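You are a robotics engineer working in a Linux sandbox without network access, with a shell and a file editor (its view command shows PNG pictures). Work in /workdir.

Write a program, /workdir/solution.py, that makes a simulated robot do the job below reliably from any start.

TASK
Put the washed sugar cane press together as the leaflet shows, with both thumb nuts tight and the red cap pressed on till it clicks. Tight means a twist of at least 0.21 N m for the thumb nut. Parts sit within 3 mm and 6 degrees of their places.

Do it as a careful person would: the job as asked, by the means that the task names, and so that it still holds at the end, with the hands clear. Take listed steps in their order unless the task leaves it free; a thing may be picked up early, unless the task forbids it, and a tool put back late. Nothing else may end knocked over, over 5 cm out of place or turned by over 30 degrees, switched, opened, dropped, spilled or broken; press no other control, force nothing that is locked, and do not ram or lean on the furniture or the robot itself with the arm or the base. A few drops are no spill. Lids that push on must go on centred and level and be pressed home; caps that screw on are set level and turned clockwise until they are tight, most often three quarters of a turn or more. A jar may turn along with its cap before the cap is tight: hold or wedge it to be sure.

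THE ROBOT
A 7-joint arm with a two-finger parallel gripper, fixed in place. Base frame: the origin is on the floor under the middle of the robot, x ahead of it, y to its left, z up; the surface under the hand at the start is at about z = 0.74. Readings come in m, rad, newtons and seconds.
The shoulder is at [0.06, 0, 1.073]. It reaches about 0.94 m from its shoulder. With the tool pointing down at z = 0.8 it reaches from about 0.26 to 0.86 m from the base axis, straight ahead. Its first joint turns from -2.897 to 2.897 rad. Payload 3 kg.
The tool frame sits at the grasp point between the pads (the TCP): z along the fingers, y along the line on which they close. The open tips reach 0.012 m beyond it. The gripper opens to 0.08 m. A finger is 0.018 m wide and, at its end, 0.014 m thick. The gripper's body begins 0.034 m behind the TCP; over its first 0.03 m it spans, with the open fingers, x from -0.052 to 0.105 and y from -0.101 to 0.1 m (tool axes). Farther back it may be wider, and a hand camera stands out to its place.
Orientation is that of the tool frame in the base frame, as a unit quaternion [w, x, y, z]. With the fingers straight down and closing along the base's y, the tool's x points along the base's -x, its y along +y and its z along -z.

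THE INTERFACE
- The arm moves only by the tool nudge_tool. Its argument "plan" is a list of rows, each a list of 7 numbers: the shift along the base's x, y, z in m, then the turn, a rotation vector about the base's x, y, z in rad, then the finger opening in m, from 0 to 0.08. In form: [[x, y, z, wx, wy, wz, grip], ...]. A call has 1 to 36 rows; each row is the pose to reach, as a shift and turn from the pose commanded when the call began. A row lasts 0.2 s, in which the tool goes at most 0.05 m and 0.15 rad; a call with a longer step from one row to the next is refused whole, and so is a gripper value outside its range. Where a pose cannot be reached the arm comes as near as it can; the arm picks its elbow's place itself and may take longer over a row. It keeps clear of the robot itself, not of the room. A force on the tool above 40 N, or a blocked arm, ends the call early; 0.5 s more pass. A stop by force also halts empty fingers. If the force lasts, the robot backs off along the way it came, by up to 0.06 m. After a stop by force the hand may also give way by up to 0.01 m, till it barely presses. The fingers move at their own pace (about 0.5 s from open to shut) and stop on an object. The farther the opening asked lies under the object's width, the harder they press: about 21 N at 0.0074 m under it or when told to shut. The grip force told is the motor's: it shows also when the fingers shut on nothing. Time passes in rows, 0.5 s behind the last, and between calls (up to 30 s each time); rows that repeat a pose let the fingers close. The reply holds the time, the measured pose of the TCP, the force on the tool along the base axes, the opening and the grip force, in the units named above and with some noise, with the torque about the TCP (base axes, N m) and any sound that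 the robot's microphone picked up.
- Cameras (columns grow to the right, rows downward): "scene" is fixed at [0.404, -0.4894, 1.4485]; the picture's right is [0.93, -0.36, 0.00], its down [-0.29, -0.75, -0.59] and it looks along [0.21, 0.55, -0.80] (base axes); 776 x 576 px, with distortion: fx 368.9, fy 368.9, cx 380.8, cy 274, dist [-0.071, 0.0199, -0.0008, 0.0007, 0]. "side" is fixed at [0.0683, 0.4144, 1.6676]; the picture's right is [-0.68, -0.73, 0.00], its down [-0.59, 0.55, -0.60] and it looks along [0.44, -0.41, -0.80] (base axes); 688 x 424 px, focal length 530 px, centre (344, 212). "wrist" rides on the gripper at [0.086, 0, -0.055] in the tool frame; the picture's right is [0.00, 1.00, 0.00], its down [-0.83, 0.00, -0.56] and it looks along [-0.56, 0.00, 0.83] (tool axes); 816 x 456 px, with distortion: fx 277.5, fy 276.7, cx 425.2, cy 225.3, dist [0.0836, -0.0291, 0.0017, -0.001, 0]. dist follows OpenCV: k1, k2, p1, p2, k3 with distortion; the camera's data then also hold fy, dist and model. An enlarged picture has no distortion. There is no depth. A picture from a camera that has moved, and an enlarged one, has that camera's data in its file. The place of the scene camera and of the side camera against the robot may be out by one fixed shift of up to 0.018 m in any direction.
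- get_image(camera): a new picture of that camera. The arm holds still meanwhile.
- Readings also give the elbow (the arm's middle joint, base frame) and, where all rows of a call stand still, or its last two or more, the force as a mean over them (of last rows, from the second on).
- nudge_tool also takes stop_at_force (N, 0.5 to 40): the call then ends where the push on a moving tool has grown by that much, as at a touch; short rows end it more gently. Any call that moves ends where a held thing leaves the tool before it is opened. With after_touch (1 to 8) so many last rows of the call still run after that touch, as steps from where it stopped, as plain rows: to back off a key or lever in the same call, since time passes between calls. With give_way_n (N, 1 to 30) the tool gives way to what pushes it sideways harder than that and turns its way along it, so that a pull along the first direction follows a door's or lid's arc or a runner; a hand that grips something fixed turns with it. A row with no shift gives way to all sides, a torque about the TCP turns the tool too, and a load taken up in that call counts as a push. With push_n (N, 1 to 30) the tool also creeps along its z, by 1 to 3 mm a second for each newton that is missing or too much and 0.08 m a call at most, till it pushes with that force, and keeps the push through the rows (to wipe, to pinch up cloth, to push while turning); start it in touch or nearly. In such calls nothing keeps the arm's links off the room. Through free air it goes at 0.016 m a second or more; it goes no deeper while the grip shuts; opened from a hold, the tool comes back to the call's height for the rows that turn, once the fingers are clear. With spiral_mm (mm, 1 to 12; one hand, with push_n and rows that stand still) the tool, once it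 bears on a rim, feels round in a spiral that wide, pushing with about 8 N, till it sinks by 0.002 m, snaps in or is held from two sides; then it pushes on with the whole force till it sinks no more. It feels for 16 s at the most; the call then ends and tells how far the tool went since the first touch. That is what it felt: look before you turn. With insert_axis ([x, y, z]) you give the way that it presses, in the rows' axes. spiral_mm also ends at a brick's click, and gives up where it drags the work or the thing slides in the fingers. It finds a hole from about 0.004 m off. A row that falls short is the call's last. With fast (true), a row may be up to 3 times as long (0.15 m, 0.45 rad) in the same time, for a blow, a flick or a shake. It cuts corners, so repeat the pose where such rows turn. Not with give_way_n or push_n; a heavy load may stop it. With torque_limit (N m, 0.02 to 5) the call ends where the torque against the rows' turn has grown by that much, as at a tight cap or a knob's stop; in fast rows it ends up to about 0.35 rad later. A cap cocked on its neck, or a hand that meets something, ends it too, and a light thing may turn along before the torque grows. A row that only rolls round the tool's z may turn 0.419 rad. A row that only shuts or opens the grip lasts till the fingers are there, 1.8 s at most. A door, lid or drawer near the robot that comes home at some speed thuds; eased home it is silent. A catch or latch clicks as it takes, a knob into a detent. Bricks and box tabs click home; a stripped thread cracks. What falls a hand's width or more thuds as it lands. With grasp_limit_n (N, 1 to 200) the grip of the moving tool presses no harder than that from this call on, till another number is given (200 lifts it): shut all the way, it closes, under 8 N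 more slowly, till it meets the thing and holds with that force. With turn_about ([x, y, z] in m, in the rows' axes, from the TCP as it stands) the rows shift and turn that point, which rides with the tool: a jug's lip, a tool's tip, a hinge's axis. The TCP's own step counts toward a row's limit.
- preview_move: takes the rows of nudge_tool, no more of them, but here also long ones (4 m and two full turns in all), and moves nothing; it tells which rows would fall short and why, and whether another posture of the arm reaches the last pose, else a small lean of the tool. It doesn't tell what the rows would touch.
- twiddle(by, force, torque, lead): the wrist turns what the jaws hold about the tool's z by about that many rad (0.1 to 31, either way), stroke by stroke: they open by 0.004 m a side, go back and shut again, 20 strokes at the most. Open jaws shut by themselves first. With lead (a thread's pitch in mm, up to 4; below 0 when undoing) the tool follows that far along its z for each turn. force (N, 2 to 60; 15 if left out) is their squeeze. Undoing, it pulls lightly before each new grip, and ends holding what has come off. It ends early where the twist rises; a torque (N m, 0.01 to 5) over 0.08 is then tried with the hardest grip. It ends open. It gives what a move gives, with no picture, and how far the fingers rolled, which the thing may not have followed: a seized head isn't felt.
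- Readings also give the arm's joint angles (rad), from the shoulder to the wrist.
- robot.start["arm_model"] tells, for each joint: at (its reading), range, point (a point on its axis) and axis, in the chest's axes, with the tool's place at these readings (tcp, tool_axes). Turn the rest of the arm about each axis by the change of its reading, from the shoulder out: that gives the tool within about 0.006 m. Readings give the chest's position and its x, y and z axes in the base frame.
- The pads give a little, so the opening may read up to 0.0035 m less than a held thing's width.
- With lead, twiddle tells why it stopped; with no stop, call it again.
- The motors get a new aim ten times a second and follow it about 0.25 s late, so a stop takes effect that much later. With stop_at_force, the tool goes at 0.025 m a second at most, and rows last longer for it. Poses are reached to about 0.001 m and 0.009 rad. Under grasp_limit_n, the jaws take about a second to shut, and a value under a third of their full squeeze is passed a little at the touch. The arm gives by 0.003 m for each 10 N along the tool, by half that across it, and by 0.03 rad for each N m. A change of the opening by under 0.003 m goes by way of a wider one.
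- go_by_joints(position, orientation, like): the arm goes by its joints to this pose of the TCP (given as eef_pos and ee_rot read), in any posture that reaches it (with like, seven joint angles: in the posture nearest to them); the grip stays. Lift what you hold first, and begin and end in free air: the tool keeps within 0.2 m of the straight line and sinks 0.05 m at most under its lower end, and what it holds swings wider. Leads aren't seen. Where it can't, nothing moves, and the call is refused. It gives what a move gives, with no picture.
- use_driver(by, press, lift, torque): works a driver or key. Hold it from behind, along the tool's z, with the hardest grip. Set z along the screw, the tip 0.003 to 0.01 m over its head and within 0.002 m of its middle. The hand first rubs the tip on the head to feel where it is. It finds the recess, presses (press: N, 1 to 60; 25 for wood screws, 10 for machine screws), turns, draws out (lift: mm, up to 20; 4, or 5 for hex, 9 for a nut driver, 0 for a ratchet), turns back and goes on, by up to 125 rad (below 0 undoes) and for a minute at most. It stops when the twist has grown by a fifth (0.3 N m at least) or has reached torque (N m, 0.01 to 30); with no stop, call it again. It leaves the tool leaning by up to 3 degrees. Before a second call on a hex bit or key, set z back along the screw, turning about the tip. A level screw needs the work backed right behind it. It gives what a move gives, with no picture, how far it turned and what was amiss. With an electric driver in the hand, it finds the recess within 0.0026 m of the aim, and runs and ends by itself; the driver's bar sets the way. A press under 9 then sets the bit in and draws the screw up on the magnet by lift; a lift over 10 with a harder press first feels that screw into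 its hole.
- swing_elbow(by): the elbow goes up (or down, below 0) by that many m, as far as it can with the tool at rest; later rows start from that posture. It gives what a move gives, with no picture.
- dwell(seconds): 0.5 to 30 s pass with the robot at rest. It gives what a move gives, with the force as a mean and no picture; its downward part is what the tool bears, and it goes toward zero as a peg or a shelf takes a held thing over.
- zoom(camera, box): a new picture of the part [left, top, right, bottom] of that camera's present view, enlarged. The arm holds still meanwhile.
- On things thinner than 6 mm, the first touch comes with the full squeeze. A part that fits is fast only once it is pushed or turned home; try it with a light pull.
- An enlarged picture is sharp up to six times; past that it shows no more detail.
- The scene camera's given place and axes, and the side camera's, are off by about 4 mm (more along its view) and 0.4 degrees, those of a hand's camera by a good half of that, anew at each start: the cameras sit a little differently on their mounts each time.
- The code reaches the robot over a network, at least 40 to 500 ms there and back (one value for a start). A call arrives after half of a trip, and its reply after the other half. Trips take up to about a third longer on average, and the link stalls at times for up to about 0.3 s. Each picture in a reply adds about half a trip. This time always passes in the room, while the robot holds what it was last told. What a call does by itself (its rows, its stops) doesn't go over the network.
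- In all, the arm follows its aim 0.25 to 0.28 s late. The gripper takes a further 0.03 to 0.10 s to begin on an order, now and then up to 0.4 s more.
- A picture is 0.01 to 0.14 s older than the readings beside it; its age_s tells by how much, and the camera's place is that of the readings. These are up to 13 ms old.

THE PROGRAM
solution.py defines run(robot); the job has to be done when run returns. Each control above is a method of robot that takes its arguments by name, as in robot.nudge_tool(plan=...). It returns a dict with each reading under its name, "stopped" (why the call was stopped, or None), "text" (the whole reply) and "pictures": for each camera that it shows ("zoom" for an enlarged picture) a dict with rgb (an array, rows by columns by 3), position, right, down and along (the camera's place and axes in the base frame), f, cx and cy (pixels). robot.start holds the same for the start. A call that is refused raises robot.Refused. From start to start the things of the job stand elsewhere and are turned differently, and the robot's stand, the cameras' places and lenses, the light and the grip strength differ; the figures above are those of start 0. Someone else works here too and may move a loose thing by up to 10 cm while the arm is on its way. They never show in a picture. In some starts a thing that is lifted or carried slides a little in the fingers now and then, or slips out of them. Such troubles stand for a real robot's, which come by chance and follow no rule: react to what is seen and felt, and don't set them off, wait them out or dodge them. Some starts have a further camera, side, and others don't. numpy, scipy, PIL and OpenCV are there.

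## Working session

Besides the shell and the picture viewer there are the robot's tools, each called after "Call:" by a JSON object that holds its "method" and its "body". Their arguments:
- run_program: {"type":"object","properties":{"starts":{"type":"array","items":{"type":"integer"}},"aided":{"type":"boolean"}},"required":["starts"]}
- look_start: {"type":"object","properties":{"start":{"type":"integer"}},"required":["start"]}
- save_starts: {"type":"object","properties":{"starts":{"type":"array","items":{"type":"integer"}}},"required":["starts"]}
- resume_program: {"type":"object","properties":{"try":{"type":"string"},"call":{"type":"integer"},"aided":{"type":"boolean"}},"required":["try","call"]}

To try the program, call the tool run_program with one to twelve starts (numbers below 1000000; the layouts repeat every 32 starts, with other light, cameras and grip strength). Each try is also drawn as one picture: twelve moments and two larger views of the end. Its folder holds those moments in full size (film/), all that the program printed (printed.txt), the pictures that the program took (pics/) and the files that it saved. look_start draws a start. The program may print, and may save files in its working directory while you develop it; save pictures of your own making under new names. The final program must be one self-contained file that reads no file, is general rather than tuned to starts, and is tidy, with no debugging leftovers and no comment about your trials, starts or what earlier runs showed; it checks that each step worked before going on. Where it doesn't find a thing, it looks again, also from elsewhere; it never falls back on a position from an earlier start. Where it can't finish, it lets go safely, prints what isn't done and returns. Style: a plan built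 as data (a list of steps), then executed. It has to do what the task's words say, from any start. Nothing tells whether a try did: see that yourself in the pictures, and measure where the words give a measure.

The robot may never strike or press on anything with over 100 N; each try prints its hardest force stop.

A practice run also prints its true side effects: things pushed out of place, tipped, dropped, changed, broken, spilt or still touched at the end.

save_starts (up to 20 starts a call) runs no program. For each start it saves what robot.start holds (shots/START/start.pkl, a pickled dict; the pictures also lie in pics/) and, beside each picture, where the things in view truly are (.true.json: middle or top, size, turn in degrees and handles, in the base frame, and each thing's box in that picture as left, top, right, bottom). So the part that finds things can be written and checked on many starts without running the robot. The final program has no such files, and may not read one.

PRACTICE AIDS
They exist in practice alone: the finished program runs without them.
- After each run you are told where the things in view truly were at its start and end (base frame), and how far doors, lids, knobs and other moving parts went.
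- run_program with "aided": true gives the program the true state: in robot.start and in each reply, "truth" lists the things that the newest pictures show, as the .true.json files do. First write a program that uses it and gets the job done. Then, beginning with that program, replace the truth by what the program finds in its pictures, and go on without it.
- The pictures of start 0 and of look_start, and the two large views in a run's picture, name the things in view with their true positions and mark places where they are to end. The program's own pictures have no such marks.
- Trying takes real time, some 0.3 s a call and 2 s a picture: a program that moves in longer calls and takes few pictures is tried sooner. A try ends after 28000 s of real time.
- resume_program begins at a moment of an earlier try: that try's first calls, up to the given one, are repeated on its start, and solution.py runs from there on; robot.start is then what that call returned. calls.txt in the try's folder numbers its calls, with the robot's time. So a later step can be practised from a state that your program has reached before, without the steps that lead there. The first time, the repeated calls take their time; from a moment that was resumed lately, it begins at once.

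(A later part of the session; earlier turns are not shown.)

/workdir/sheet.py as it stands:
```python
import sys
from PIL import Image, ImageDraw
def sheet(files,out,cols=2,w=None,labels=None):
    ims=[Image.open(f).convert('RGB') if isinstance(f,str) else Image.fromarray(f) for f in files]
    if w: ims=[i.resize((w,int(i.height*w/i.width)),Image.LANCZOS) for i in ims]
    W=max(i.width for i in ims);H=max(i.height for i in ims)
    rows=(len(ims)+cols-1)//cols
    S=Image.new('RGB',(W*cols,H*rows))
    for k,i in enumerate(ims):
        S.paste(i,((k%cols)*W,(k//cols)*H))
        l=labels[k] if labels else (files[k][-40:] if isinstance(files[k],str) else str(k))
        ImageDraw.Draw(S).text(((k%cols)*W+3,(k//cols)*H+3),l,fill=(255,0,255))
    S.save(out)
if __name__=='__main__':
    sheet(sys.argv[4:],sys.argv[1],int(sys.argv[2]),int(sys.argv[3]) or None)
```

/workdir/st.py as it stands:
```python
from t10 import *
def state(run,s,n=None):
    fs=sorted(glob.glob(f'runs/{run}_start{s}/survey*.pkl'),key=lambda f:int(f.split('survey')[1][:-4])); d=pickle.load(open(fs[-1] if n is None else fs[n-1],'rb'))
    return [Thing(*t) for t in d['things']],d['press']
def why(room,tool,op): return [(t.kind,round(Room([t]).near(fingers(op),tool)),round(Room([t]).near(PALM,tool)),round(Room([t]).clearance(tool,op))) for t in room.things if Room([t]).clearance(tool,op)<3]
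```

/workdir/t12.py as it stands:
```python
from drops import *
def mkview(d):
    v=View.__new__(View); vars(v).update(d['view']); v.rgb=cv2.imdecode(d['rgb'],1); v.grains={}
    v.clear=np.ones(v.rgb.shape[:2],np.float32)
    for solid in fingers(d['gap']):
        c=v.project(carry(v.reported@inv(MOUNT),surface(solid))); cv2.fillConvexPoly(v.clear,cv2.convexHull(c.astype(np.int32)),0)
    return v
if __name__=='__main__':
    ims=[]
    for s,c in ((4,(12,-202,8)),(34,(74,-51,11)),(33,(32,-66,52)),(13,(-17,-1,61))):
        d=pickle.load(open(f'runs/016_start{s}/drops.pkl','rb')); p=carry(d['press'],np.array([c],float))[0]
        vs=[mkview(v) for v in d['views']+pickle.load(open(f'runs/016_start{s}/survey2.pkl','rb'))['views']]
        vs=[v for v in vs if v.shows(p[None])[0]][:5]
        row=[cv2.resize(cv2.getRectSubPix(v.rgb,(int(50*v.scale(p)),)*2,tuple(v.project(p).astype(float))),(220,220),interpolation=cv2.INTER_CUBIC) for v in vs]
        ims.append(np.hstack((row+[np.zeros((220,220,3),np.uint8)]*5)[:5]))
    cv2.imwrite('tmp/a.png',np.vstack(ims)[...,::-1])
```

```bash
cd /workdir && cat src/p2_vision.py src/p4_arm.py
```

```text
# ---------------------------------------------------------------- pictures and fitting

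def look_up(image, pixels):
    grid = np.atleast_2d(pixels[..., 0]).astype(np.float32), np.atleast_2d(pixels[..., 1]).astype(np.float32)
    return cv2.remap(image, *grid, cv2.INTER_LINEAR).reshape(pixels.shape[:-1] + image.shape[2:])


class View:
    """A picture and the camera that took it. fix mends the camera's reported pose."""

    def __init__(self, picture, fix=np.eye(4), opening=None):
        self.rgb = np.asarray(picture["rgb"])
        axes = np.column_stack([picture["right"], picture["down"], picture["along"]])
        self.reported = pose(1000 * np.array(picture["position"]) - TABLE,
                             Rotation.from_matrix(axes).as_matrix())
        self.pose = self.reported @ fix
        self.focal = np.array([picture["f"], picture.get("fy", picture["f"])], float)
        self.centre = np.array([picture["cx"], picture["cy"]]) - 0.5
        self.lens = np.array(picture.get("dist", np.zeros(5)), float)
        self.size = np.array(self.rgb.shape[1::-1])
        self.grains = {}
        self.clear = np.ones(self.rgb.shape[:2], np.float32)
        for solid in fingers(opening) if opening is not None else ():
            corners = self.project(carry(self.reported @ inv(MOUNT), surface(solid)))
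            cv2.fillConvexPoly(self.clear, cv2.convexHull(corners.astype(np.int32)), 0)

    @property
    def eye(self):
        return self.pose[:3, 3]

    def project(self, points):
        seen = (points - self.eye) @ self.pose[:3, :3]
        flat = seen[..., :2] / np.maximum(seen[..., 2:], 1e-3)
        if self.lens.any():
            k1, k2, p1, p2, k3 = self.lens
            x, y = flat[..., 0], flat[..., 1]
            r2 = np.minimum(x * x + y * y, 3.2)
            gain = 1 + r2 * (k1 + r2 * (k2 + r2 * k3))
            flat = np.stack([x * gain + 2 * p1 * x * y + p2 * (r2 + 2 * x * x),
                             y * gain + p1 * (r2 + 2 * y * y) + 2 * p2 * x * y], axis=-1)
        return np.clip(self.centre + self.focal * flat, -9999, 9999)

    def shows(self, points):
        return look_up(self.clear, self.project(points)) > 0.99

    def scale(self, point):
        """Pixels to the mm at a point."""
        return self.focal[0] / max((point - self.eye) @ self.pose[:3, 2], 20)

    def across(self, place, edges):
        """Where edge points of a thing at that place (or places) show, and the normals there."""
        pixels = self.project(carry(place, edges[:, :3]))
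        along = unit(self.project(carry(place, edges[:, :3] + 0.1 * edges[:, 3:])) - pixels)
        return pixels, along[..., ::-1] * (1, -1)

    def slopes(self, blur):
        image = cv2.GaussianBlur(22 * np.sqrt(self.rgb.astype(np.float32) + 10), (0, 0), blur)
        return cv2.Sobel(image, -1, 1, 0) / 8, cv2.Sobel(image, -1, 0, 1) / 8

    @cached_property
    def sharp_slopes(self):
        return self.slopes(0.9)

    def grain(self, blur):
        """The direction of the edges, as the cosine and sine of its double, fading where they are faint."""
        if blur not in self.grains:
            gx, gy = self.slopes(blur)
            xx, xy, yy = ((a * b).sum(axis=2) for a, b in ((gx, gx), (gx, gy), (gy, gy)))
            self.grains[blur] = np.dstack([xx - yy, 2 * xy]) / (xx + yy + 25 / blur ** 1.4)[..., None]
        return self.grains[blur]

    def agreement(self, places, middle, edges, step):
        """How many of a thing's edge points the picture bears out, at each of places round a middle one."""
        nx, ny = self.across(middle, edges)[1].T
        grain = self.grain(1.5 ** round(np.log(max(1, 0.45 * step * self.scale(middle[:3, 3]))) / np.log(1.5)))
        found = look_up(grain, self.project(carry(places, edges[:, :3])))
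        return found[..., 0] @ (nx * nx - ny * ny) + found[..., 1] @ (2 * nx * ny)

    def nearest_edges(self, pixels, normals, reach):
        """How far along its normal each point has an edge of the picture, and if it has one."""
        offsets = np.arange(-np.ceil(2 * reach) - 1, np.ceil(2 * reach) + 2) / 2
        grid = (pixels[:, None] + offsets[:, None] * normals[:, None]).astype(np.float32)
        gx, gy = (cv2.remap(slope, grid, None, cv2.INTER_CUBIC) for slope in self.sharp_slopes)
        nx, ny = normals[:, 0, None, None], normals[:, 1, None, None]
        steep, askew = norm(gx * nx + gy * ny, axis=2), norm(gx * ny - gy * nx, axis=2)
        mid = steep[:, 1:-1]
        peak = (mid >= steep[:, :-2]) & (mid > steep[:, 2:]) & (mid > 2.2) & (mid > 1.5 * askew[:, 1:-1])
        worth = peak * np.minimum(mid, 25) ** 0.5 * np.exp(-(offsets[1:-1] / reach) ** 2)
        best, rows = worth.argmax(axis=1), np.arange(len(pixels))
        before, at, after = (steep[rows, best + k] for k in range(3))
        fine = np.clip(0.25 * (before - after) / np.minimum(before - 2 * at + after, -1e-6), -0.5, 0.5)
        return offsets[best + 1] + fine, worth.max(axis=1) > 0


def sighted(shape, place, view, screens=()):
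    """The edges of a thing that a view shows. screens are (pose, solids) that may hide them."""
    edges = shape.outline((inv(place) @ view.pose)[:3, 3])
    points = carry(place, edges[:, :3])
    clear = view.shows(points)
    for frame, solids in screens:
        back = inv(frame)
        clear &= ~hidden(carry(back, points), (back @ view.pose)[:3, 3], solids, 0.2)
    return edges[clear]


def rank(shape, places, views, step, screens=(), most=1000):
    """How well the views' edges agree with a thing at each of places that lie step apart."""
    marks = np.zeros(len(places))
    changes = np.flatnonzero(np.diff(places[:, :3, :3], axis=0).any(axis=(1, 2)))
    for members in np.split(np.arange(len(places)), changes + 1):
        middle, weight = pose(places[members, :3, 3].mean(axis=0), places[members[0], :3, :3]), 1e-6
        for view in views:
            edges = sighted(shape, middle, view, screens)
            edges = edges[::len(edges) // most + 1]
            if len(edges) >= 10:
                scale = view.scale(middle[:3, 3])
                marks[members] += scale * view.agreement(places[members], middle, edges, step)
                weight += scale * len(edges)
        marks[members] /= weight
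    return marks


def screens_of(things):
    return [(thing.place, thing.shape.solids) for thing in things]


def credit(thing, known, views):
    """How well the views bear out a thing, less what they show of the known things that it would hide."""
    def count(each, view, screens):
        edges = sighted(each.shape, each.place, view, screens_of(screens))
        return (view.agreement(each.place, each.place, edges, 0.5), len(edges)) if len(edges) else (0, 0)

    near = [other for other in known if other.distance(thing.cloud).min() < 25]
    gain, weight = 0.0, 1.0
    for view in views:
        borne_out, in_sight = count(thing, view, known)
        gain += borne_out - sum(count(other, view, [])[0] - count(other, view, [thing])[0] for other in near)
        weight += max(in_sight, 0.7 * count(thing, view, [])[1], 30)
    return gain / weight


def refine(shape, start, views, slack, reaches, pivot=None, screens=(), mount_slack=(0,) * 6):
    """Fit a thing's edges to the views' edges.

    slack says how far it may shift along and turn about the axes of pivot; mount_slack does the
    same for the camera on its mount. Gives the pose, the share of edges found and the mount's change.
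    """
    pivot = start if pivot is None else pivot
    rest = inv(pivot) @ start
    slack = np.array([*slack, *mount_slack], float)
    free = np.flatnonzero(slack)
    state, support = np.zeros(12), 0.0

    def placed(values, view):
        return view.pose @ inv(twist(values[6:])) @ inv(view.pose) @ pivot @ twist(values[:6]) @ rest

    for reach in reaches:
        slopes, misses, hits = [], [], []
        for view in views:
            place = placed(state, view)
            edges = sighted(shape, place, view, screens)
            if len(edges) < 10:
                continue
            scale = view.scale(carry(place, edges[:, :3]).mean(axis=0))
            pixels, normals = view.across(place, edges)
            miss, hit = view.nearest_edges(pixels, normals, max(1.0, reach * scale))
            moved = np.array([placed(state + 1e-3 * slack * (np.arange(12) == i), view) for i in free])
            change = ((view.project(carry(moved, edges[:, :3])) - pixels) * normals).sum(axis=2).T
            slopes.append(1e3 * change[hit] / scale)
            misses.append(miss[hit] / scale)
            hits.append(hit)
        if sum(map(len, misses)) < 8:
            return start, 0.0, np.eye(4)
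        slopes, misses = np.vstack(slopes), np.concatenate(misses)
        support = np.concatenate(hits).mean()
        trust = 40 * len(hits) / len(misses) / 0.2 ** 2
        step = np.zeros(len(free))
        for _ in range(6):
            weights = trust / (1 + ((misses - slopes @ step) / (0.35 * reach)) ** 2)
            step = np.linalg.solve(slopes.T @ (slopes * weights[:, None]) + np.eye(len(free)),
                                   slopes.T @ (weights * misses) - state[free] / slack[free])
        state[free] += step * slack[free]
    return pivot @ twist(state[:6]) @ rest, support, twist(state[6:])


def grid_of(start, pivot, xs=(0,), ys=(0,), zs=(0,), turns=(np.eye(4),)):
    """The start pose turned about the pivot by each of turns and shifted along the pivot's axes."""
    moves = np.array(np.meshgrid(xs, ys, zs)).reshape(3, -1).T @ pivot[:3, :3].T
    places = np.repeat([pivot @ each @ inv(pivot) @ start for each in turns], len(moves), axis=0)
    places[:, :3, 3] += np.tile(moves, (len(turns), 1))
    return places


def span(reach, step):
    return np.arange(-round(reach / step), round(reach / step) + 1) * step


def best_fit(shape, places, views, step, slack, pivot=None, screens=(), tries=3):
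    """Refine the likeliest few of the places; gives the best pose and its share of edges found."""
    marks = rank(shape, places, views, step, screens)
    probes = np.vstack(shape.edges)[::7, :3]
    reaches = (1.3 * step, step, 0.7 * step, 0.5, 0.4, 0.35)
    fits = []
    for _ in range(tries):
        start = places[marks.argmax()]
        about = start if pivot is None else start @ pivot
        fits.append(refine(shape, start, views, slack, reaches, about, screens)[:2])
        marks[norm(carry(places - start, probes), axis=2).max(axis=1) < 1.8 * step] = -1
    return max(fits, key=lambda fit: fit[1])


# ---------------------------------------------------------------- the arm

DOWN = turn(y=np.pi)
ROLL_MIDDLE, ROLL_SWING = 45 * DEG, 159 * DEG
SHORT = "it fell short"


def azimuth(place):
    return heading(place[:3, 3] - SHOULDER)


def posture(tool):
    """A tool pose as the arm feels it: its lean (outward frame) and its roll from the outward line."""
    axes = turn(z=-azimuth(tool)) @ tool @ DOWN
    sideways = np.cross((0, 0, 1), axes[:3, 2])
    lean = unit(sideways) * tilt(axes)
    roll = heading((turn(*-lean) @ axes)[:3, 0])
    return lean, ROLL_MIDDLE + wrap(roll - ROLL_MIDDLE)


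def wrist(tool):
    axis, outward = tool[:3, 2], turn(z=azimuth(tool))[:3, 0]
    return tool[:3, 3] - 207 * axis - 88 * unit(outward - axis * (outward @ axis))


def stretch(tool):
    return norm(wrist(tool) - SHOULDER)


def reachable(tool):
    lean, roll = posture(tool)
    return 228 < stretch(tool) < 711 and abs(roll - ROLL_MIDDLE) < ROLL_SWING - 0.5 * abs(lean[0])


def awkward(tool):
    """A cost that grows with a sideways lean and toward the limits of the wrist's roll and of the reach."""
    lean, roll = posture(tool)
    return (lean[0] / 0.6) ** 2 + ((roll - ROLL_MIDDLE) / ROLL_SWING) ** 4 + (max(stretch(tool) - 690, 0) / 12) ** 2


def within_reach(tool):
    excess = stretch(tool) - np.clip(stretch(tool), 228, 711)
    return pose(-excess * unit(wrist(tool) - SHOULDER) * (1, 1, 0)) @ tool


def between(start, end):
    """Poses from start to end, a row apart, that roll the way the wrist allows and keep off the stand."""
    (lean0, roll0), (lean1, roll1) = posture(start), posture(end)
    swing = abs(roll1 - roll0 + wrap(azimuth(end) - azimuth(start))) + norm(lean1 - lean0)
    count = int(max(norm(end[:3, 3] - start[:3, 3]) / 32, swing / 0.125)) + 1
    nearest = min(320, *(norm((each[:3, 3] - SHOULDER)[:2]) for each in (start, end)))
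    poses = []
    for share in np.arange(1, count + 1) / count:
        place = start[:3, 3] + share * (end[:3, 3] - start[:3, 3])
        outward = (place - SHOULDER)[:2]
        place[:2] = SHOULDER[:2] + unit(outward) * max(norm(outward), nearest)
        poses.append(pose(place) @ turn(z=heading(outward)) @ turn(*(lean0 + share * (lean1 - lean0)))
                     @ turn(z=roll0 + share * (roll1 - roll0)) @ DOWN)
    return poses


def viewpoint(target, facing, slant, distance):
    """The tool's pose at which the camera looks at a target, by slant from straight down."""
    aim = turn(z=facing) @ turn(y=-slant) @ DOWN
    tool = turn(z=facing) @ turn(y=26 * DEG - slant) @ DOWN
    return pose(target - distance * aim[:3, 2] - tool[:3, :3] @ MOUNT[:3, 3]) @ tool


class Arm:
    """The robot's controls, in the frame in which the hand camera reports its place."""

    def __init__(self, robot):
        self.robot = robot
        self.fix = np.eye(4)
        self.reply = robot.start
        self.sounds = ""
        self.opening = 80.0
        self.wide = View(robot.start["pictures"]["wrist"])
        self.skew = np.zeros(3)
        self.skew = (self.wide.reported @ inv(MOUNT) - self.tool)[:3, 3]
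        self.aim = self.tool

    @property
    def tool(self):
        w, x, y, z = self.reply["ee_rot"]
        return pose(1000 * np.array(self.reply["eef_pos"]) - TABLE + self.skew,
                    Rotation.from_quat((x, y, z, w)).as_matrix())

    @property
    def gap(self):
        return 1000 * self.reply["grip_width"]

    @property
    def heard_click(self):
        return "snap" in self.sounds or "click" in self.sounds

    def call(self, control, **arguments):
        self.reply = getattr(self.robot, control)(**arguments)
        self.sounds += "".join(row for row in self.reply["text"].splitlines() if row.startswith("heard"))
        trace_call(self, control, arguments)  #D
        return self.reply["stopped"]

    def follow(self, poses, opening=None, **options):
        """Go through the poses. Gives the reason if the arm was stopped on its way."""
        self.opening = self.opening if opening is None else float(np.clip(opening, 0, 80))
        poses = self.spaced(poses)
        while poses:
            rows = []
            for target in poses[:36]:
                rotation = turn_between(self.aim, target)
                if norm(rotation) > 2.9:
                    break
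                rows.append([*((target - self.aim)[:3, 3] / 1000).tolist(), *rotation.tolist(),
                             self.opening / 1000])
            stopped = self.call("nudge_tool", plan=rows, **options)
            self.aim, poses = poses[len(rows) - 1], poses[len(rows):]
            if stopped or "push_n" in options or norm((self.tool - self.aim)[:3, 3]) > 6 \
                    or norm(turn_between(self.tool, self.aim)) > 0.06:
                self.aim = self.tool
                return stopped or (None if "push_n" in options else SHORT)
        return None

    def spaced(self, poses):
        """The poses, with more put in where a step would be too long for one row."""
        last, result = self.aim, []
        for target in poses:
            move, rotation = (target - last)[:3, 3], turn_between(last, target)
            count = int(max(norm(move) / 48, norm(rotation) / 0.145)) + 1
            result += [pose(last[:3, 3] + k / count * move, turn(*k / count * rotation)[:3, :3] @ last[:3, :3])
                       for k in range(1, count + 1)]
            last = target
        return result

    def grip(self, opening):
        return self.follow([self.aim] * 3, opening)

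    def settle(self, target, within, point=np.eye(4)):
        """Work off the sideways miss that the joints' friction leaves, for a point that rides with the tool."""
        for _ in range(4):
            miss = ((target - self.tool) @ point)[:2, 3]
            if norm(miss) < within:
                break
            self.follow([shift(*0.8 * miss) @ self.aim] * 2)

    @property
    def winding(self):
        """How far the first and third joints have turned against each other."""
        return abs(self.reply["joint angles"][2])

    def unwind(self):
        """Bring the elbow back over the line from the shoulder to the hand."""
        if self.winding > 1.2:
            self.follow([within_reach(shift(z=max(360 - self.aim[2, 3], 0)) @ self.aim)])
            joints = self.reply["joint angles"]
            like = [float(azimuth(self.tool)), 0.0, 0.0, joints[3], 0.0, joints[5], joints[6]]
            with suppress(self.robot.Refused):
                self.call("go_by_joints", position=list(self.reply["eef_pos"]), orientation=list(self.reply["ee_rot"]), like=like)
            self.aim = self.tool
        elif self.winding > 0.5:
            self.call("swing_elbow", by=0.2)

    def picture(self, camera="wrist"):
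        picture = self.robot.get_image(camera=camera)["pictures"][camera]
        trace_picture(self, picture)  #D
        return View(picture, self.fix, self.gap) if camera == "wrist" else View(picture)

    def zoom(self, points, border=8.0):
        """An enlarged picture of the hand camera that shows these points and border mm around them."""
        self.wide.pose = self.tool @ MOUNT @ self.fix
        pixels = self.wide.project(points)
        middle = np.clip((pixels.min(axis=0) + pixels.max(axis=0)) / 2, 20, self.wide.size - 20)
        half = np.ptp(pixels, axis=0) / 2 + border * self.wide.scale(points.mean(axis=0))
        half = np.maximum(half, self.wide.size / 12)
        box = [*np.maximum(middle - half, 0), *np.minimum(middle + half, self.wide.size)]
        picture = self.robot.zoom(camera="wrist", box=[round(side) for side in box])["pictures"]["zoom"]
        trace_picture(self, picture)  #D
        return View(picture, self.fix, self.gap)
```

```bash
cd /workdir && cat lg.sh; grep -n "TROUBLE\|^STEP\|DROP" runs/022_start104/log.txt | cut -c1-170 | head -60; cat tmp/x5.py; cat tmp/x6.py
```

```text
#!/bin/bash
# lg.sh run_start from_pattern to_pattern : log without plain moves
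awk "/$2/,/$3/" runs/$1/log.txt | grep -v "skew" | grep -v "^   #.* nu [0-9]* (.*q[-0-9.,]* $" | grep -v " sw by" | cut -c1-${4:-200}
2:DROPS {18, 4}
34:STEP 0 strainer (-70.0, 0.0) after call 35 real 211
80:STEP 1 bushing (-16.1, 0.0) after call 66 real 268
104:STEP 2 bushing (16.3, 36.0) after call 81 real 296
117:DROP bushing 14 16 [20.02, 35.03, 89.6]
118:TROUBLE the bushing slipped out of the fingers
203:STEP 3 bushing (16.3, -36.0) after call 161 real 694
235:STEP 4 short roller (16.3, 36.0) after call 184 real 741
281:STEP 5 short roller (16.3, -36.0) after call 214 real 794
308:STEP 6 long roller (-16.1, 0.0) after call 231 real 824
376:STEP 7 plate (0, 0) after call 277 real 929
445:TROUBLE the plate did not go in
500:STEP 8 nut (0.0, 88.0) after call 382 real 1665
532:STEP 9 nut (0.0, -88.0) after call 404 real 1796
547:DROP nut 7 11 [-168.65, -417.47, 47.4]
548:TROUBLE the nut slipped out of the fingers
606:STEP 10 gear (-16.1, 0.0) after call 468 real 2031
643:STEP 11 gear (16.3, 36.0) after call 492 real 2072
679:STEP 12 gear (16.3, -36.0) after call 516 real 2104
714:STEP 13 crank (-16.1, 0.0) after call 538 real 2142
729:TROUBLE the fingers did not close on the crank
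754:TROUBLE no crank was found
779:TROUBLE the hand finds no way to grip the crank
807:TROUBLE the hand finds no way to grip the crank
831:TROUBLE the hand finds no way to grip the crank
879:TROUBLE the hand finds no way to grip the crank
903:TROUBLE the hand finds no way to grip the crank
940:TROUBLE the fingers did not close on the crank
967:TROUBLE the hand finds no way to grip the crank
995:TROUBLE the hand finds no way to grip the crank
import sys; sys.path.insert(0,'.')
from st import *
from t12 import mkview
crops=[]
for s,ns,at,kinds in ((106,(3,5,6),(519,470,22),['short roller','long roller']),(111,(5,8,9),(657,-308,12),['bushing','nut'])):
  for n in ns:
    d=pickle.load(open(f'runs/022_start{s}/survey{n}.pkl','rb')); views=[mkview(v) for v in d['views']]
    p=np.array(at,float); row=[]
    ch=Chart(d['press'],BENCH,views); known=[Thing(*t) for t in d['things'] if t[0] not in kinds or t[2]]
    offers=ch.offers(kinds,known,3,SHAPES[kinds[0]].tint)
    print(s,n,[(round(float(o[0][0]),2),round(float(o[1][0]),2),*o[0][1].middle[:2].round().astype(int).tolist(),int(tilt(o[0][1].place)>1),max(round(float((k.distance(o[0][1].cloud)<1).mean()),2) for k in known)) for o in sorted(offers,key=lambda o:-o[0][0])[:6]])
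    print('   ',[(t[0],t[1][:2,3].round().tolist()) for t in d['things'] if norm(t[1][:3,3]-p)<110 and not t[2]])
    for v in sorted((v for v in views if v.shows(p[None])[0]),key=lambda v:norm(v.eye-p))[:3]:
        x,y=v.project(p); w=150 if s==106 else 70; row.append(cv2.resize(cv2.getRectSubPix(v.rgb,(w,w),(float(x),float(y))),(220,220),interpolation=cv2.INTER_CUBIC))
    crops.append(np.vstack(row))
cv2.imwrite('tmp/s.png',np.hstack(crops)[...,::-1])
import sys; sys.path.insert(0,'.')
from st import *
from t12 import mkview
ims=[]
for n in (3,4,5,6):
    d=pickle.load(open(f'runs/022_start106/survey{n}.pkl','rb')); views=[mkview(v) for v in d['views']]
    ch=Chart(d['press'],BENCH,views); known=[Thing(*t) for t in d['things'] if 'roller' not in t[0] or t[2]]
    print(n,[(t[0],t[1][:2,3].round().tolist(),t[2]) for t in d['things'] if 'roller' in t[0]])
    ev=ch.tint('steel',22.3); taken=np.any([(t.distance(ch.points(22.3))<8)|(t.distance(ch.points(3))<6) for t in known],axis=0)
    im=cv2.cvtColor((ev*255).astype(np.uint8),cv2.COLOR_GRAY2BGR); im[taken,2]=150
    sh=SHAPES['short roller']; cloud=carry(sh.rests[1],sh.cloud)
    for c,p in ch.matches(ev,cloud,span(np.pi,5/65),taken,11):
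        x,y,_=(inv(ch.frame)@p)[:3,3]; q=(int((x-BENCH[0])/3),int((y-BENCH[2])/3)); cv2.circle(im,q,3,(0,255,0),1); cv2.putText(im,'%.0f'%(100*c),(q[0]+4,q[1]),0,0.3,(0,255,255))
    ims.append(im)
cv2.imwrite('tmp/s.png',cv2.resize(np.hstack(ims),None,fx=1.6,fy=1.6))
```

```bash
cd /workdir && sed -n 714,760p runs/022_start104/log.txt | cut -c1-220; echo ...; sed -n 405,446p runs/022_start104/log.txt | cut -c1-220
```

```text
STEP 13 crank (-16.1, 0.0) after call 538 real 2142
   #539 t1857 nu 23 (679.9 -128.5 197.4 roll 0.3 lean -0.1,0.1) w80.0 F-0,0,0.9 T-0.03,-0.01,0.01 q-0.2,-0.0,-0.0 
   skew [0.53, 0.32, 0.07]
  fit56 shaft 0.92 d [-0.48, -0.17, -0.53] rot [0.0, 0.0, 1.5] 
 grip crank (442.4 -306.7 14.0 roll -3.2 lean -0.0,-0.0) [0.0, 0.0, 14.0] 46 1.03 False
   #541 t1862 nu 15 (442.5 -309.2 146.4 roll -2.6 lean 0.1,0.1) w46.2 F0,0,-0.3 T0.01,0.00,-0.01 q-0.4,-0.2,-0.0 
  fit57 inspect 0.75 d [0.19, 0.21, 0.0] rot [0.0, 0.0, -3.1] (442.6 -306.5 0.0 yaw 155.0 tilt 0.0)
   rivals crank 0.75
 grip crank (442.6 -306.5 14.0 roll -6.3 lean -0.0,-0.0) [0.0, 0.0, 14.0] 46 1.03 False
   #543 t1864 nu 1 (442.4 -309.2 146.3 roll -6.0 lean 0.0,0.3) w46.2 F0,0,-0.8 T0.02,0.00,-0.02 q-0.4,-0.2,0.1 
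   #544 t1868 nu 3 stop_=8 (442.1 -308.5 80.3 roll -6.0 lean 0.0,0.3) w46.2 F-0,1,0.1 T0.01,0.01,0.00 q-0.5,-0.2,-0.0 
   #545 t1869 nu 2 (442.6 -306.1 80.6 roll -6.1 lean 0.0,0.3) w46.2 F0,-0,-0.4 T-0.01,0.01,-0.02 q-0.4,-0.2,-0.0 
   #546 t1874 nu 17 stop_=6 (443.8 -305.7 12.1 roll -6.2 lean 0.0,0.3) w46.2 F1,1,-0.5 T0.01,0.02,0.01 q-0.5,-0.1,-0.1 
   #547 t1875 nu 3 (442.1 -306.1 12.1 roll -6.0 lean 0.1,0.1) w31.4 F-2,1,3.8 T-0.11,0.11,-0.07 q-0.5,-0.1,-0.1 stopped in row 1: the force on the tool passed its limit at 40 N (the readings are from after the stop)
   #548 t1876 nu 3 (443.0 -306.0 12.2 roll -6.0 lean 0.1,0.1) w46.1 F0,0,-1.0 T0.02,0.04,-0.02 q-0.5,-0.1,-0.1 heard: thud, thud
TROUBLE the fingers did not close on the crank
   #551 t1880 nu 5 (443.6 -309.2 208.2 roll -5.9 lean 0.1,0.0) w46.1 F-1,0,-0.6 T0.03,-0.04,-0.01 q-0.4,-0.3,0.1 
   #552 t1885 nu 23 (614.6 -157.0 301.2 roll 93.6 lean -1.9,-0.3) w79.8 F-0,-0,-0.5 T0.02,0.02,0.03 q-0.2,-0.1,-1.6 
   skew [-0.43, -0.05, 0.36]
   #554 t1890 nu 18 (584.5 -111.4 302.6 roll -0.3 lean -0.3,2.2) w79.8 F-0,0,0.5 T0.04,0.01,-0.01 q-0.1,-0.1,0.0 
   skew [-0.12, 0.28, 0.05]
   #556 t1895 nu 16 (616.8 -81.8 302.8 roll -73.8 lean 2.0,0.5) w79.8 F-1,-1,0.0 T-0.02,0.00,0.01 q-0.1,-0.1,1.3 
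   skew [-0.19, 0.27, 0.08]
  hunt17 crank 0.45 (623.8 4.9 42.6 yaw -4.8 tilt 105.6) crank 0.41 (614.2 0.6 59.5 yaw -1.7 tilt 103.4)
   #558 t1931 nu 23 (526.5 -462.3 318.0 roll 69.6 lean -14.8,5.6) w79.8 F-0,-1,0.0 T0.01,0.00,-0.02 q-0.5,-0.2,-1.1 
   skew [-0.02, 0.41, 0.28]
   #560 t1935 nu 14 (528.5 -200.1 316.2 roll 48.1 lean -12.1,10.6) w79.8 F0,-0,0.3 T-0.01,0.01,0.02 q-0.3,-0.1,-0.7 
   #562 t1940 nu 14 (526.2 58.3 318.6 roll 17.6 lean -5.0,15.2) w79.8 F-0,-0,0.0 T-0.02,-0.03,0.01 q-0.0,0.2,-0.3 
   skew [-0.08, 0.11, 0.32]
   #564 t1944 nu 14 (527.7 321.2 316.8 roll -9.4 lean 2.5,15.7) w79.8 F1,-0,0.4 T-0.01,0.03,0.00 q0.2,0.4,0.2 
   skew [-0.15, 0.11, 0.73]
   #566 t1948 nu 11 (696.2 301.2 313.6 roll -0.3 lean -0.1,8.1) w79.8 F1,1,0.1 T-0.01,0.00,-0.01 q0.2,0.3,0.1 
   skew [-0.36, 0.0, 0.32]
   #568 t1952 nu 13 (734.8 57.8 320.6 roll 20.1 lean -5.5,15.2) w79.8 F0,1,-0.2 T-0.03,-0.01,0.04 q-0.0,0.2,-0.3 
   skew [-0.13, 0.3, 0.31]
   #570 t1956 nu 14 (737.2 -201.9 315.6 roll 41.6 lean -10.7,12.1) w79.8 F0,0,-0.2 T0.01,0.01,-0.01 q-0.3,0.1,-0.6 
   skew [0.1, 0.29, 0.52]
   #572 t1961 nu 16 (620.2 -515.9 289.1 roll 67.4 lean 7.1,-2.9) w79.8 F2,0,-0.2 T0.01,0.00,0.01 q-0.9,0.1,-1.2 
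   skew [0.14, -0.11, 0.38]
  found carton 990,-570; leaflet 838,-125 L; holder 688,179; cap 448,-220
TROUBLE no crank was found
   skew [0.14, -0.1, 0.38]
   #576 t1973 nu 1 (619.9 -514.9 318.8 roll 67.4 lean 7.1,-2.9) w79.8 F-0,0,-0.2 T0.02,-0.02,-0.01 q-0.9,0.1,-1.2 
   #577 t1978 nu 20 (610.0 -84.8 302.6 roll -63.6 lean 2.0,1.1) w79.8 F1,0,0.3 T-0.03,-0.01,0.00 q-0.3,0.2,1.1 
   skew [0.03, 0.07, 0.38]
   #579 t1983 nu 18 (586.7 -132.4 302.5 roll 31.9 lean -1.2,1.6) w79.8 F-0,0,0.6 T-0.01,-0.01,-0.01 q-0.4,0.1,-0.5 
   #581 t1988 nu 18 (634.7 -156.8 302.1 roll 122.8 lean -1.5,-1.1) w79.8 F0,-1,0.7 T-0.01,0.01,0.00 q-0.4,0.2,-2.1 
...
   #298 t772 nu 8 (565.9 220.5 194.4 roll 92.9 lean -2.3,0.2) w80.1 F-0,1,-0.7 T0.01,-0.02,0.02 q0.3,0.1,-1.5 
   skew [-0.1, 0.02, 0.45]
   #300 t777 nu 18 (532.4 231.5 195.8 roll 0.4 lean 0.2,2.0) w80.1 F-0,0,-0.2 T-0.01,0.00,-0.02 q0.4,0.0,-0.0 
   #302 t782 nu 16 (536.5 261.1 193.7 roll -72.3 lean 2.0,0.3) w80.1 F0,1,0.2 T-0.02,0.03,-0.03 q0.5,-0.0,1.2 
  hunt13 plate 0.50 (518.2 288.0 0.4 yaw -168.4 tilt 0.8) plate 0.50 (518.2 288.0 0.4 yaw -168.4 tilt 0.8)
 grip plate (518.3 288.0 17.0 roll 69.4 lean 0.0,0.0) [0.0, 0.0, 17.0] 76 1.02 False
   #304 t805 nu 26 (518.1 287.2 145.9 roll 69.7 lean 0.1,0.4) w76.1 F1,0,-0.5 T-0.01,0.01,0.00 q0.3,0.2,-1.1 
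   #305 t806 nu 1 (518.2 287.3 146.1 roll 69.7 lean 0.1,0.4) w76.1 F0,-1,-0.6 T0.01,-0.03,-0.03 q0.3,0.2,-1.1 
   #306 t812 nu 4 stop_=8 (517.9 289.7 29.6 roll 69.4 lean 0.1,0.4) w76.1 F0,1,-0.2 T0.02,0.02,-0.01 q0.4,0.2,-1.1 
   #307 t813 nu 2 (518.2 288.7 28.3 roll 69.6 lean 0.1,0.4) w76.1 F1,-0,-0.2 T0.01,0.02,-0.02 q0.4,0.2,-1.1 
   #308 t814 nu 3 stop_=6 (518.3 287.4 16.4 roll 69.7 lean 0.1,0.4) w76.1 F0,-1,0.1 T0.01,-0.02,-0.01 q0.4,0.1,-1.1 
   #309 t816 nu 3 (518.2 287.4 16.2 roll 69.6 lean 0.1,0.4) w57.8 G37 F0,0,0.2 T0.06,0.06,-0.04 q0.4,0.1,-1.1 
   #310 t822 nu 25 (638.9 -58.8 211.7 roll -56.5 lean 0.2,-0.6) w58.1 G37 F-1,0,-2.4 T0.06,0.08,-0.01 q0.3,-0.5,0.9 
   #311 t824 nu 7 (658.7 -119.3 208.2 roll -78.1 lean 0.2,-0.5) w58.1 G37 F-0,-1,-4.1 T0.14,-0.01,-0.01 q0.3,-0.5,1.2 
   twins 0.58 0.58
  fit33 hold 0.58 d [-2.32, -0.43, 1.7] rot [0.0, -1.0, -0.6] 
 askew 0.0
   #313 t827 nu 2 (658.8 -116.8 198.9 roll -79.1 lean 1.0,-0.4) w58.1 G37 F-0,0,-2.4 T0.12,-0.02,-0.02 q0.3,-0.5,1.2 
   #314 t828 nu 2 stop_=10 (659.2 -117.7 191.1 roll -79.0 lean 1.0,-0.3) w58.1 G37 F-0,0,-3.1 T0.12,-0.01,-0.03 q0.3,-0.5,1.2 
   #315 t829 nu 2 (659.2 -116.6 191.3 roll -79.1 lean 1.0,-0.3) w58.1 G38 F0,-1,-3.7 T0.15,0.03,0.03 q0.3,-0.5,1.2 
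   #316 t831 nu 2 (659.6 -118.5 192.0 roll -79.0 lean 1.0,-0.3) w58.1 G37 F-0,-0,-3.6 T0.10,-0.02,0.00 q0.3,-0.5,1.2 
   #317 t832 nu 2 (660.6 -118.0 191.8 roll -79.0 lean 1.0,-0.3) w58.1 G37 F1,0,-3.7 T0.11,0.03,-0.03 q0.3,-0.5,1.2 
   #318 t833 nu 2 (659.0 -118.3 191.5 roll -79.0 lean 1.0,-0.3) w58.1 G37 F0,-0,-3.1 T0.13,-0.01,0.02 q0.3,-0.5,1.2 
   #319 t838 nu 36 stop_=8 (660.5 -118.2 166.5 roll -79.0 lean 0.9,-0.6) w58.1 G37 F-1,-2,-2.3 T0.03,-0.01,-0.03 q0.3,-0.5,1.2 stopped in row 22: force
   #320 t856 nu 3 push_=10 spira=3.5 (660.5 -117.0 166.3 roll -78.3 lean 0.9,-0.6) w58.1 G37 F-2,-2,7.4 T0.05,-0.08,0.03 q0.3,-0.5,1.2 the tool went since the first touch: [0.0003, 0.0009, 0.0]
   #321 t873 nu 3 push_=10 spira=3.5 (659.2 -117.0 166.2 roll -79.4 lean 1.0,-0.7) w58.1 G37 F1,-2,2.7 T0.07,-0.08,-0.05 q0.3,-0.5,1.2 the tool went since the first touch: [-0.0013, 0.0001, -0.0002]
   skew [0.13, 0.21, 0.28]
   twins 0.51 0.5
  fit34 hold 0.51 d [0.93, 0.29, -0.78] rot [-0.2, 4.1, 0.2] 
 height 149.05 121
   #323 t876 nu 3 (658.2 -116.3 166.1 roll -78.2 lean 1.0,-0.6) w58.1 G37 F-1,-1,1.2 T-0.10,-0.04,0.00 q0.3,-0.5,1.2 
   #324 t878 nu 21 stop_=8 (658.7 -116.4 166.1 roll -78.2 lean 1.0,-0.6) w58.1 G37 F0,-2,-2.4 T0.11,-0.05,0.02 q0.3,-0.5,1.2 stopped in row 5: force
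   #325 t895 nu 3 push_=10 spira=3.5 (659.1 -114.5 166.2 roll -77.7 lean 0.8,-0.5) w58.1 G37 F-0,-2,5.0 T-0.21,-0.02,-0.09 q0.3,-0.5,1.2 the tool went since the first touch: [0.0006, 0.0017, 0.0002]
   #326 t912 nu 3 push_=10 spira=3.5 (659.3 -112.8 165.9 roll -76.2 lean 1.1,-0.6) w58.1 G37 F-0,-2,4.9 T0.05,-0.08,-0.08 q0.3,-0.5,1.1 the tool went since the first touch: [0.0, 0.0017, -0.0001]
 height 148.75 121
   #327 t914 nu 3 (658.7 -112.4 166.2 roll -77.7 lean 1.3,-0.6) w58.1 G37 F-1,-3,3.3 T0.10,-0.09,0.00 q0.3,-0.5,1.2 
   #328 t916 nu 21 stop_=8 (659.6 -111.8 166.0 roll -78.0 lean 1.0,-0.5) w58.1 G37 F0,-1,0.3 T0.14,-0.03,-0.01 q0.3,-0.5,1.2 stopped in row 5: force
   #329 t933 nu 3 push_=10 spira=3.5 (660.3 -111.2 165.9 roll -78.2 lean 1.1,-0.6) w58.1 G37 F-2,-2,4.6 T0.14,-0.12,-0.07 q0.3,-0.5,1.2 the tool went since the first touch: [0.0016, 0.0004, -0.0001]
   #330 t950 nu 3 push_=10 spira=3.5 (659.6 -110.9 165.5 roll -76.9 lean 1.2,-0.7) w58.1 G37 F1,-2,3.7 T0.04,-0.12,0.04 q0.2,-0.4,1.1 the tool went since the first touch: [-0.0008, 0.0, -0.0003]
 height 148.35 121
TROUBLE the plate did not go in
   skew [0.02, 0.1, 0.35]
```

```bash
cd /workdir && sed -n 376,404p runs/022_start104/log.txt | grep -v skew | cut -c1-200; python3 sheet.py tmp/s.png 3 520 runs/022_start104/fit057.jpg runs/022_start104/fit033.jpg runs/022_start104/hunt13.jpg runs/022_start104/fit032.jpg runs/022_start104/trouble4_wrist.jpg runs/022_start104/trouble4_scene.jpg
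```

```text
STEP 7 plate (0, 0) after call 277 real 929
 grip nut (606.1 -272.0 14.0 roll -63.5 lean -0.0,-0.0) [0.0, 0.0, 14.0] 46 2.37 (489.5 -360.6 0.0 yaw 90.0 tilt 0.0)
   #278 t727 nu 18 (604.4 -272.5 145.4 roll -63.2 lean -0.3,-0.0) w46.7 F-0,-0,0.2 T-0.04,-0.04,0.03 q-0.2,-0.3,1.0 
  fit30 inspect 0.86 d [-0.12, 0.41, 0.0] rot [0.0, 0.0, -0.0] (606.0 -271.6 0.0 yaw 0.1 tilt 0.0)
   rivals nut 0.86
 grip nut (606.0 -271.6 14.0 roll -63.5 lean -0.0,-0.0) [0.0, 0.0, 14.0] 46 2.4 (489.5 -360.6 0.0 yaw 90.0 tilt 0.0)
   #280 t730 nu 1 (604.4 -272.4 145.5 roll -63.3 lean -0.3,-0.0) w46.7 F0,1,0.5 T0.02,0.01,-0.01 q-0.2,-0.3,1.0 
   #281 t736 nu 4 stop_=8 (599.3 -270.9 27.2 roll -63.2 lean -0.3,-0.0) w46.7 F0,0,0.0 T-0.02,-0.02,0.00 q-0.2,-0.2,0.9 
   #282 t737 nu 2 (606.8 -270.6 27.0 roll -63.5 lean -0.4,0.0) w46.7 F-1,0,-0.1 T-0.01,0.02,-0.03 q-0.2,-0.2,0.9 
   #283 t739 nu 2 (607.3 -272.7 27.1 roll -63.4 lean -0.3,-0.0) w46.7 F0,0,-0.1 T-0.01,0.03,-0.01 q-0.2,-0.2,0.9 
   #284 t740 nu 2 (606.1 -271.4 26.4 roll -63.4 lean -0.3,-0.0) w46.7 F-0,-0,-0.2 T-0.01,-0.02,0.01 q-0.2,-0.2,0.9 
   #285 t742 nu 4 stop_=6 (608.9 -272.0 15.3 roll -63.5 lean -0.3,-0.0) w46.7 F-0,1,0.2 T-0.04,0.00,-0.01 q-0.2,-0.2,0.9 
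   #286 t743 nu 3 (608.9 -272.0 15.5 roll -63.5 lean -0.3,-0.0) w27.1 G37 F-0,-0,1.2 T0.00,0.00,0.01 q-0.2,-0.2,0.9 
   #287 t748 nu 19 (497.5 -361.6 62.0 roll 39.3 lean -0.2,-0.1) w27.1 G37 F0,0,-0.2 T-0.02,0.00,0.03 q-0.7,0.0,-0.7 
   #288 t750 nu 6 (489.0 -359.9 60.7 roll 40.2 lean 0.2,-0.4) w27.1 G37 F-0,0,0.1 T-0.02,0.02,0.03 q-0.7,0.0,-0.7 
   twins 0.89
  fit31 hold 0.89 d [-1.58, 0.05, 1.48] rot [0.0, 0.4, -0.0] 
   kept [-0.0, 0.0, 0.26]
   #290 t752 nu 2 (488.5 -359.9 58.3 roll 40.3 lean 0.2,-0.4) w27.1 G36 F0,-0,-0.8 T-0.03,-0.01,0.03 q-0.7,0.0,-0.7 
   #291 t755 nu 8 stop_=5 (488.9 -360.1 20.6 roll 40.2 lean 0.2,-0.4) w27.1 G37 F0,-1,-0.6 T-0.01,-0.01,-0.03 q-0.7,0.0,-0.7 
   #292 t757 nu 15 stop_=3 (488.9 -360.1 15.3 roll 40.2 lean 0.2,-0.4) w27.1 G37 F0,0,0.2 T-0.02,-0.02,-0.03 q-0.7,0.0,-0.7 stopped in row 8: force
   #293 t759 nu 2 (488.9 -360.1 15.3 roll 40.2 lean 0.2,-0.4) w40.9 F-0,-1,-0.2 T-0.01,0.00,0.05 q-0.7,0.0,-0.7 
   #294 t760 nu 3 (488.2 -359.4 51.6 roll 40.2 lean 0.2,-0.4) w40.9 F-0,-1,-1.6 T-0.02,0.01,-0.03 q-0.7,0.0,-0.7 
 grip plate (555.2 243.3 17.0 roll 76.2 lean 0.0,-0.0) [0.0, 0.0, 17.0] 76 1.02 False
   #295 t767 nu 26 (554.3 245.3 146.8 roll 75.9 lean -0.1,0.3) w75.9 F0,-0,0.6 T0.01,-0.04,0.01 q-0.1,0.6,-1.1 
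  fit32 inspect 0.11 d [-11.64, -2.66, 0.0] rot [0.0, 0.0, 11.9] (543.6 240.6 0.0 yaw 24.3 tilt 0.0)
   rivals plate 0.11
   #297 t769 sw by=0.2 (554.4 245.1 146.1 roll 76.1 lean 0.1,0.3) w75.9 F0,0,0.2 T-0.02,0.02,-0.02 q0.3,0.1,-1.3 out of reach, approached as far as the arm can: row 1
```

View /workdir/tmp/s.png

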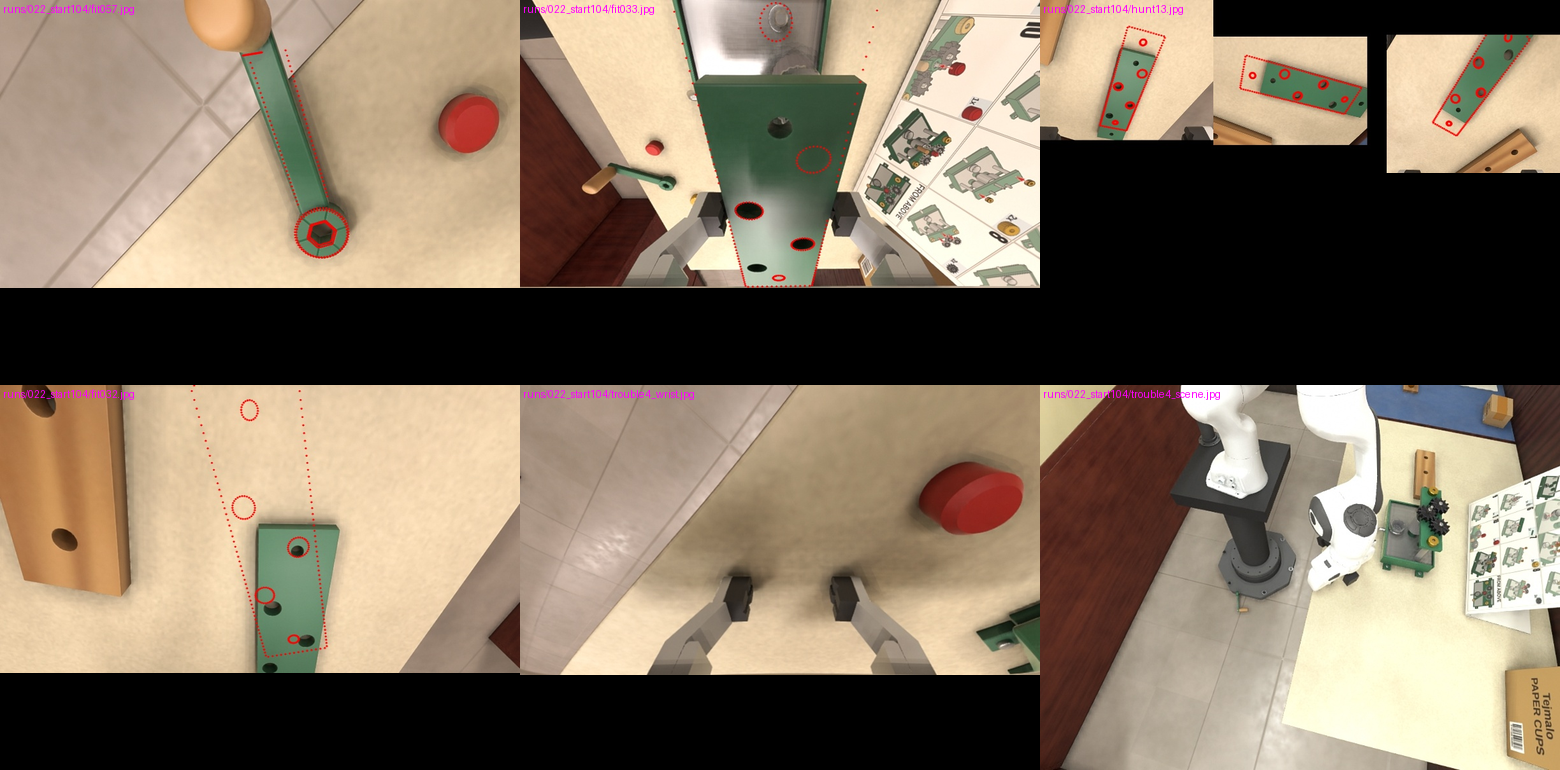

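```bash
cd /workdir && ls runs/022_start104 | grep -v "^fit\|^hunt\|^state\|^trouble\|^survey" | head; grep -h "found" runs/022_start104/log.txt | head -5 | cut -c1-420; for r in $(ls -d runs/*_start8 runs/*_start40 runs/*_start72 2>/dev/null); do echo $r; grep -h "found" $r/log.txt 2>/dev/null | head -1 | grep -o "crank [-0-9,]*"; grep -A3 "grip crank" $r/log.txt 2>/dev/null| grep inspect | head -1 | cut -c1-150; done; grep -n "passed its limit" runs/02[12]_*/log.txt runs/01[589]_*/log.txt | cut -c1-190
```

```text
calls.txt
film
film.png
log.txt
pics
printed.txt
solution.py
  found carton 990,-570; leaflet 841,-123 L; holder 688,179; plate 555,243; crank 534,-68; gear 498,-444; gear 680,-311; gear 754,-114; cap 515,-136; bushing 465,-158; bushing 578,-346; bushing 483,-329; nut 627,-625; nut 605,-271; straine 772,-465; short r 819,149; short r 771,9; long ro 425,177
  found carton 990,-570; leaflet 838,-125 L; holder 689,179; plate 555,243; crank 535,-68; gear 498,-444; gear 681,-311; gear 754,-114; cap 515,-136; bushing 483,-329; bushing 624,-621; nut 606,-272; short r 819,149; short r 771,10; long ro 425,177
  found carton 990,-569; leaflet 837,-126 L; holder 688,179; plate 514,164; crank 442,-307; gear 497,-445; gear 588,-362; gear 680,-311; cap 448,-220; nut 627,-625; nut 488,-360
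  found carton 990,-569; leaflet 833,-125 L; holder 689,179; crank 442,-306; gear 498,-444; gear 589,-361; gear 680,-311; cap 448,-220; nut 504,-547
  found carton 990,-570; leaflet 838,-125 L; holder 688,179; cap 448,-220
runs/016_start8
crank 534,-68
runs/017_start40
crank 534,-67
  fit49 inspect 0.87 d [1.09, 0.48, 0.0] rot [0.0, 0.0, 0.5] (535.8 -67.4 0.0 yaw -173.7 tilt 0.0)
runs/018_start72
crank 536,-69
runs/022_start104/log.txt:727:   #547 t1875 nu 3 (442.1 -306.1 12.1 roll -6.0 lean 0.1,0.1) w31.4 F-2,1,3.8 T-0.11,0.11,-0.07 q-0.5,-0.1,-0.1 stopped in row 1: the force on the tool passed i
runs/018_start65/log.txt:286:   #211 t444 nu 11 stop_=5 (418.3 444.2 156.2 roll 124.5 lean -0.5,0.7) w26.7 G42 F0,0,-0.3 T-0.01,0.00,-0.01 q0.7,0.2,-2.1 stopped in row 3: the force on the to
runs/018_start72/log.txt:373:   #266 t862 tw by=31 force=15 torqu=0.28 lead=1.25 (660.0 -208.1 145.0 roll -111.9 lean 0.1,0.1) w42.5 F1,-0,0.1 T-0.06,0.02,-0.01 q0.1,-0.4,1.8 stopped: the fo
runs/018_start72/log.txt:376:   #269 t1035 tw by=31 force=15 torqu=0.25 lead=1.25 (659.2 -210.1 145.2 roll -34.6 lean -0.1,-0.1) w41.7 F-0,1,-0.7 T0.03,0.02,0.01 q-0.1,-0.2,0.5 stopped: the 
runs/018_start78/log.txt:210:   #147 t316 nu 12 (506.0 481.0 199.8 roll 87.2 lean 0.2,-0.6) w12.4 G34 F2,0,-3.3 T-0.01,-0.03,0.00 q0.5,0.4,-1.4 stopped in row 12: the force on the tool passe
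runs/018_start78/log.txt:211:TROUBLE the arm was held up on its way (stopped in row 12: the force on the tool passed its limit at 40 N (the readings are from after the stop); the commanded p
runs/019_start20/log.txt:145:   #107 t222 nu 3 (130.6 410.2 100.2 roll 44.7 lean 0.3,-0.2) w10.6 G44 F-1,0,2.6 T0.01,0.02,0.02 q0.6,0.8,-0.6 stopped in row 1: the force on the tool passed it
runs/019_start24/log.txt:287:   #200 t608 nu 5 (619.6 263.9 71.1 roll 109.6 lean 24.0,8.3) w32.8 F-1,-1,3.5 T0.18,0.09,0.04 q0.1,0.3,-2.2 stopped in row 5: the force on the tool passed its l
runs/019_start24/log.txt:312:   #223 t665 nu 5 (619.8 263.2 57.0 roll 90.0 lean 25.3,0.3) w33.4 F1,-2,4.4 T0.07,0.16,0.05 q-0.2,0.6,-1.8 stopped in row 5: the force on the tool passed its li
runs/019_start26/log.txt:269:   #188 t640 nu 5 (602.5 317.3 70.5 roll 94.9 lean 25.4,2.4) w45.3 F-1,-1,4.9 T0.18,0.06,0.05 q0.1,0.4,-2.0 stopped in row 5: the force on the tool passed its li
```

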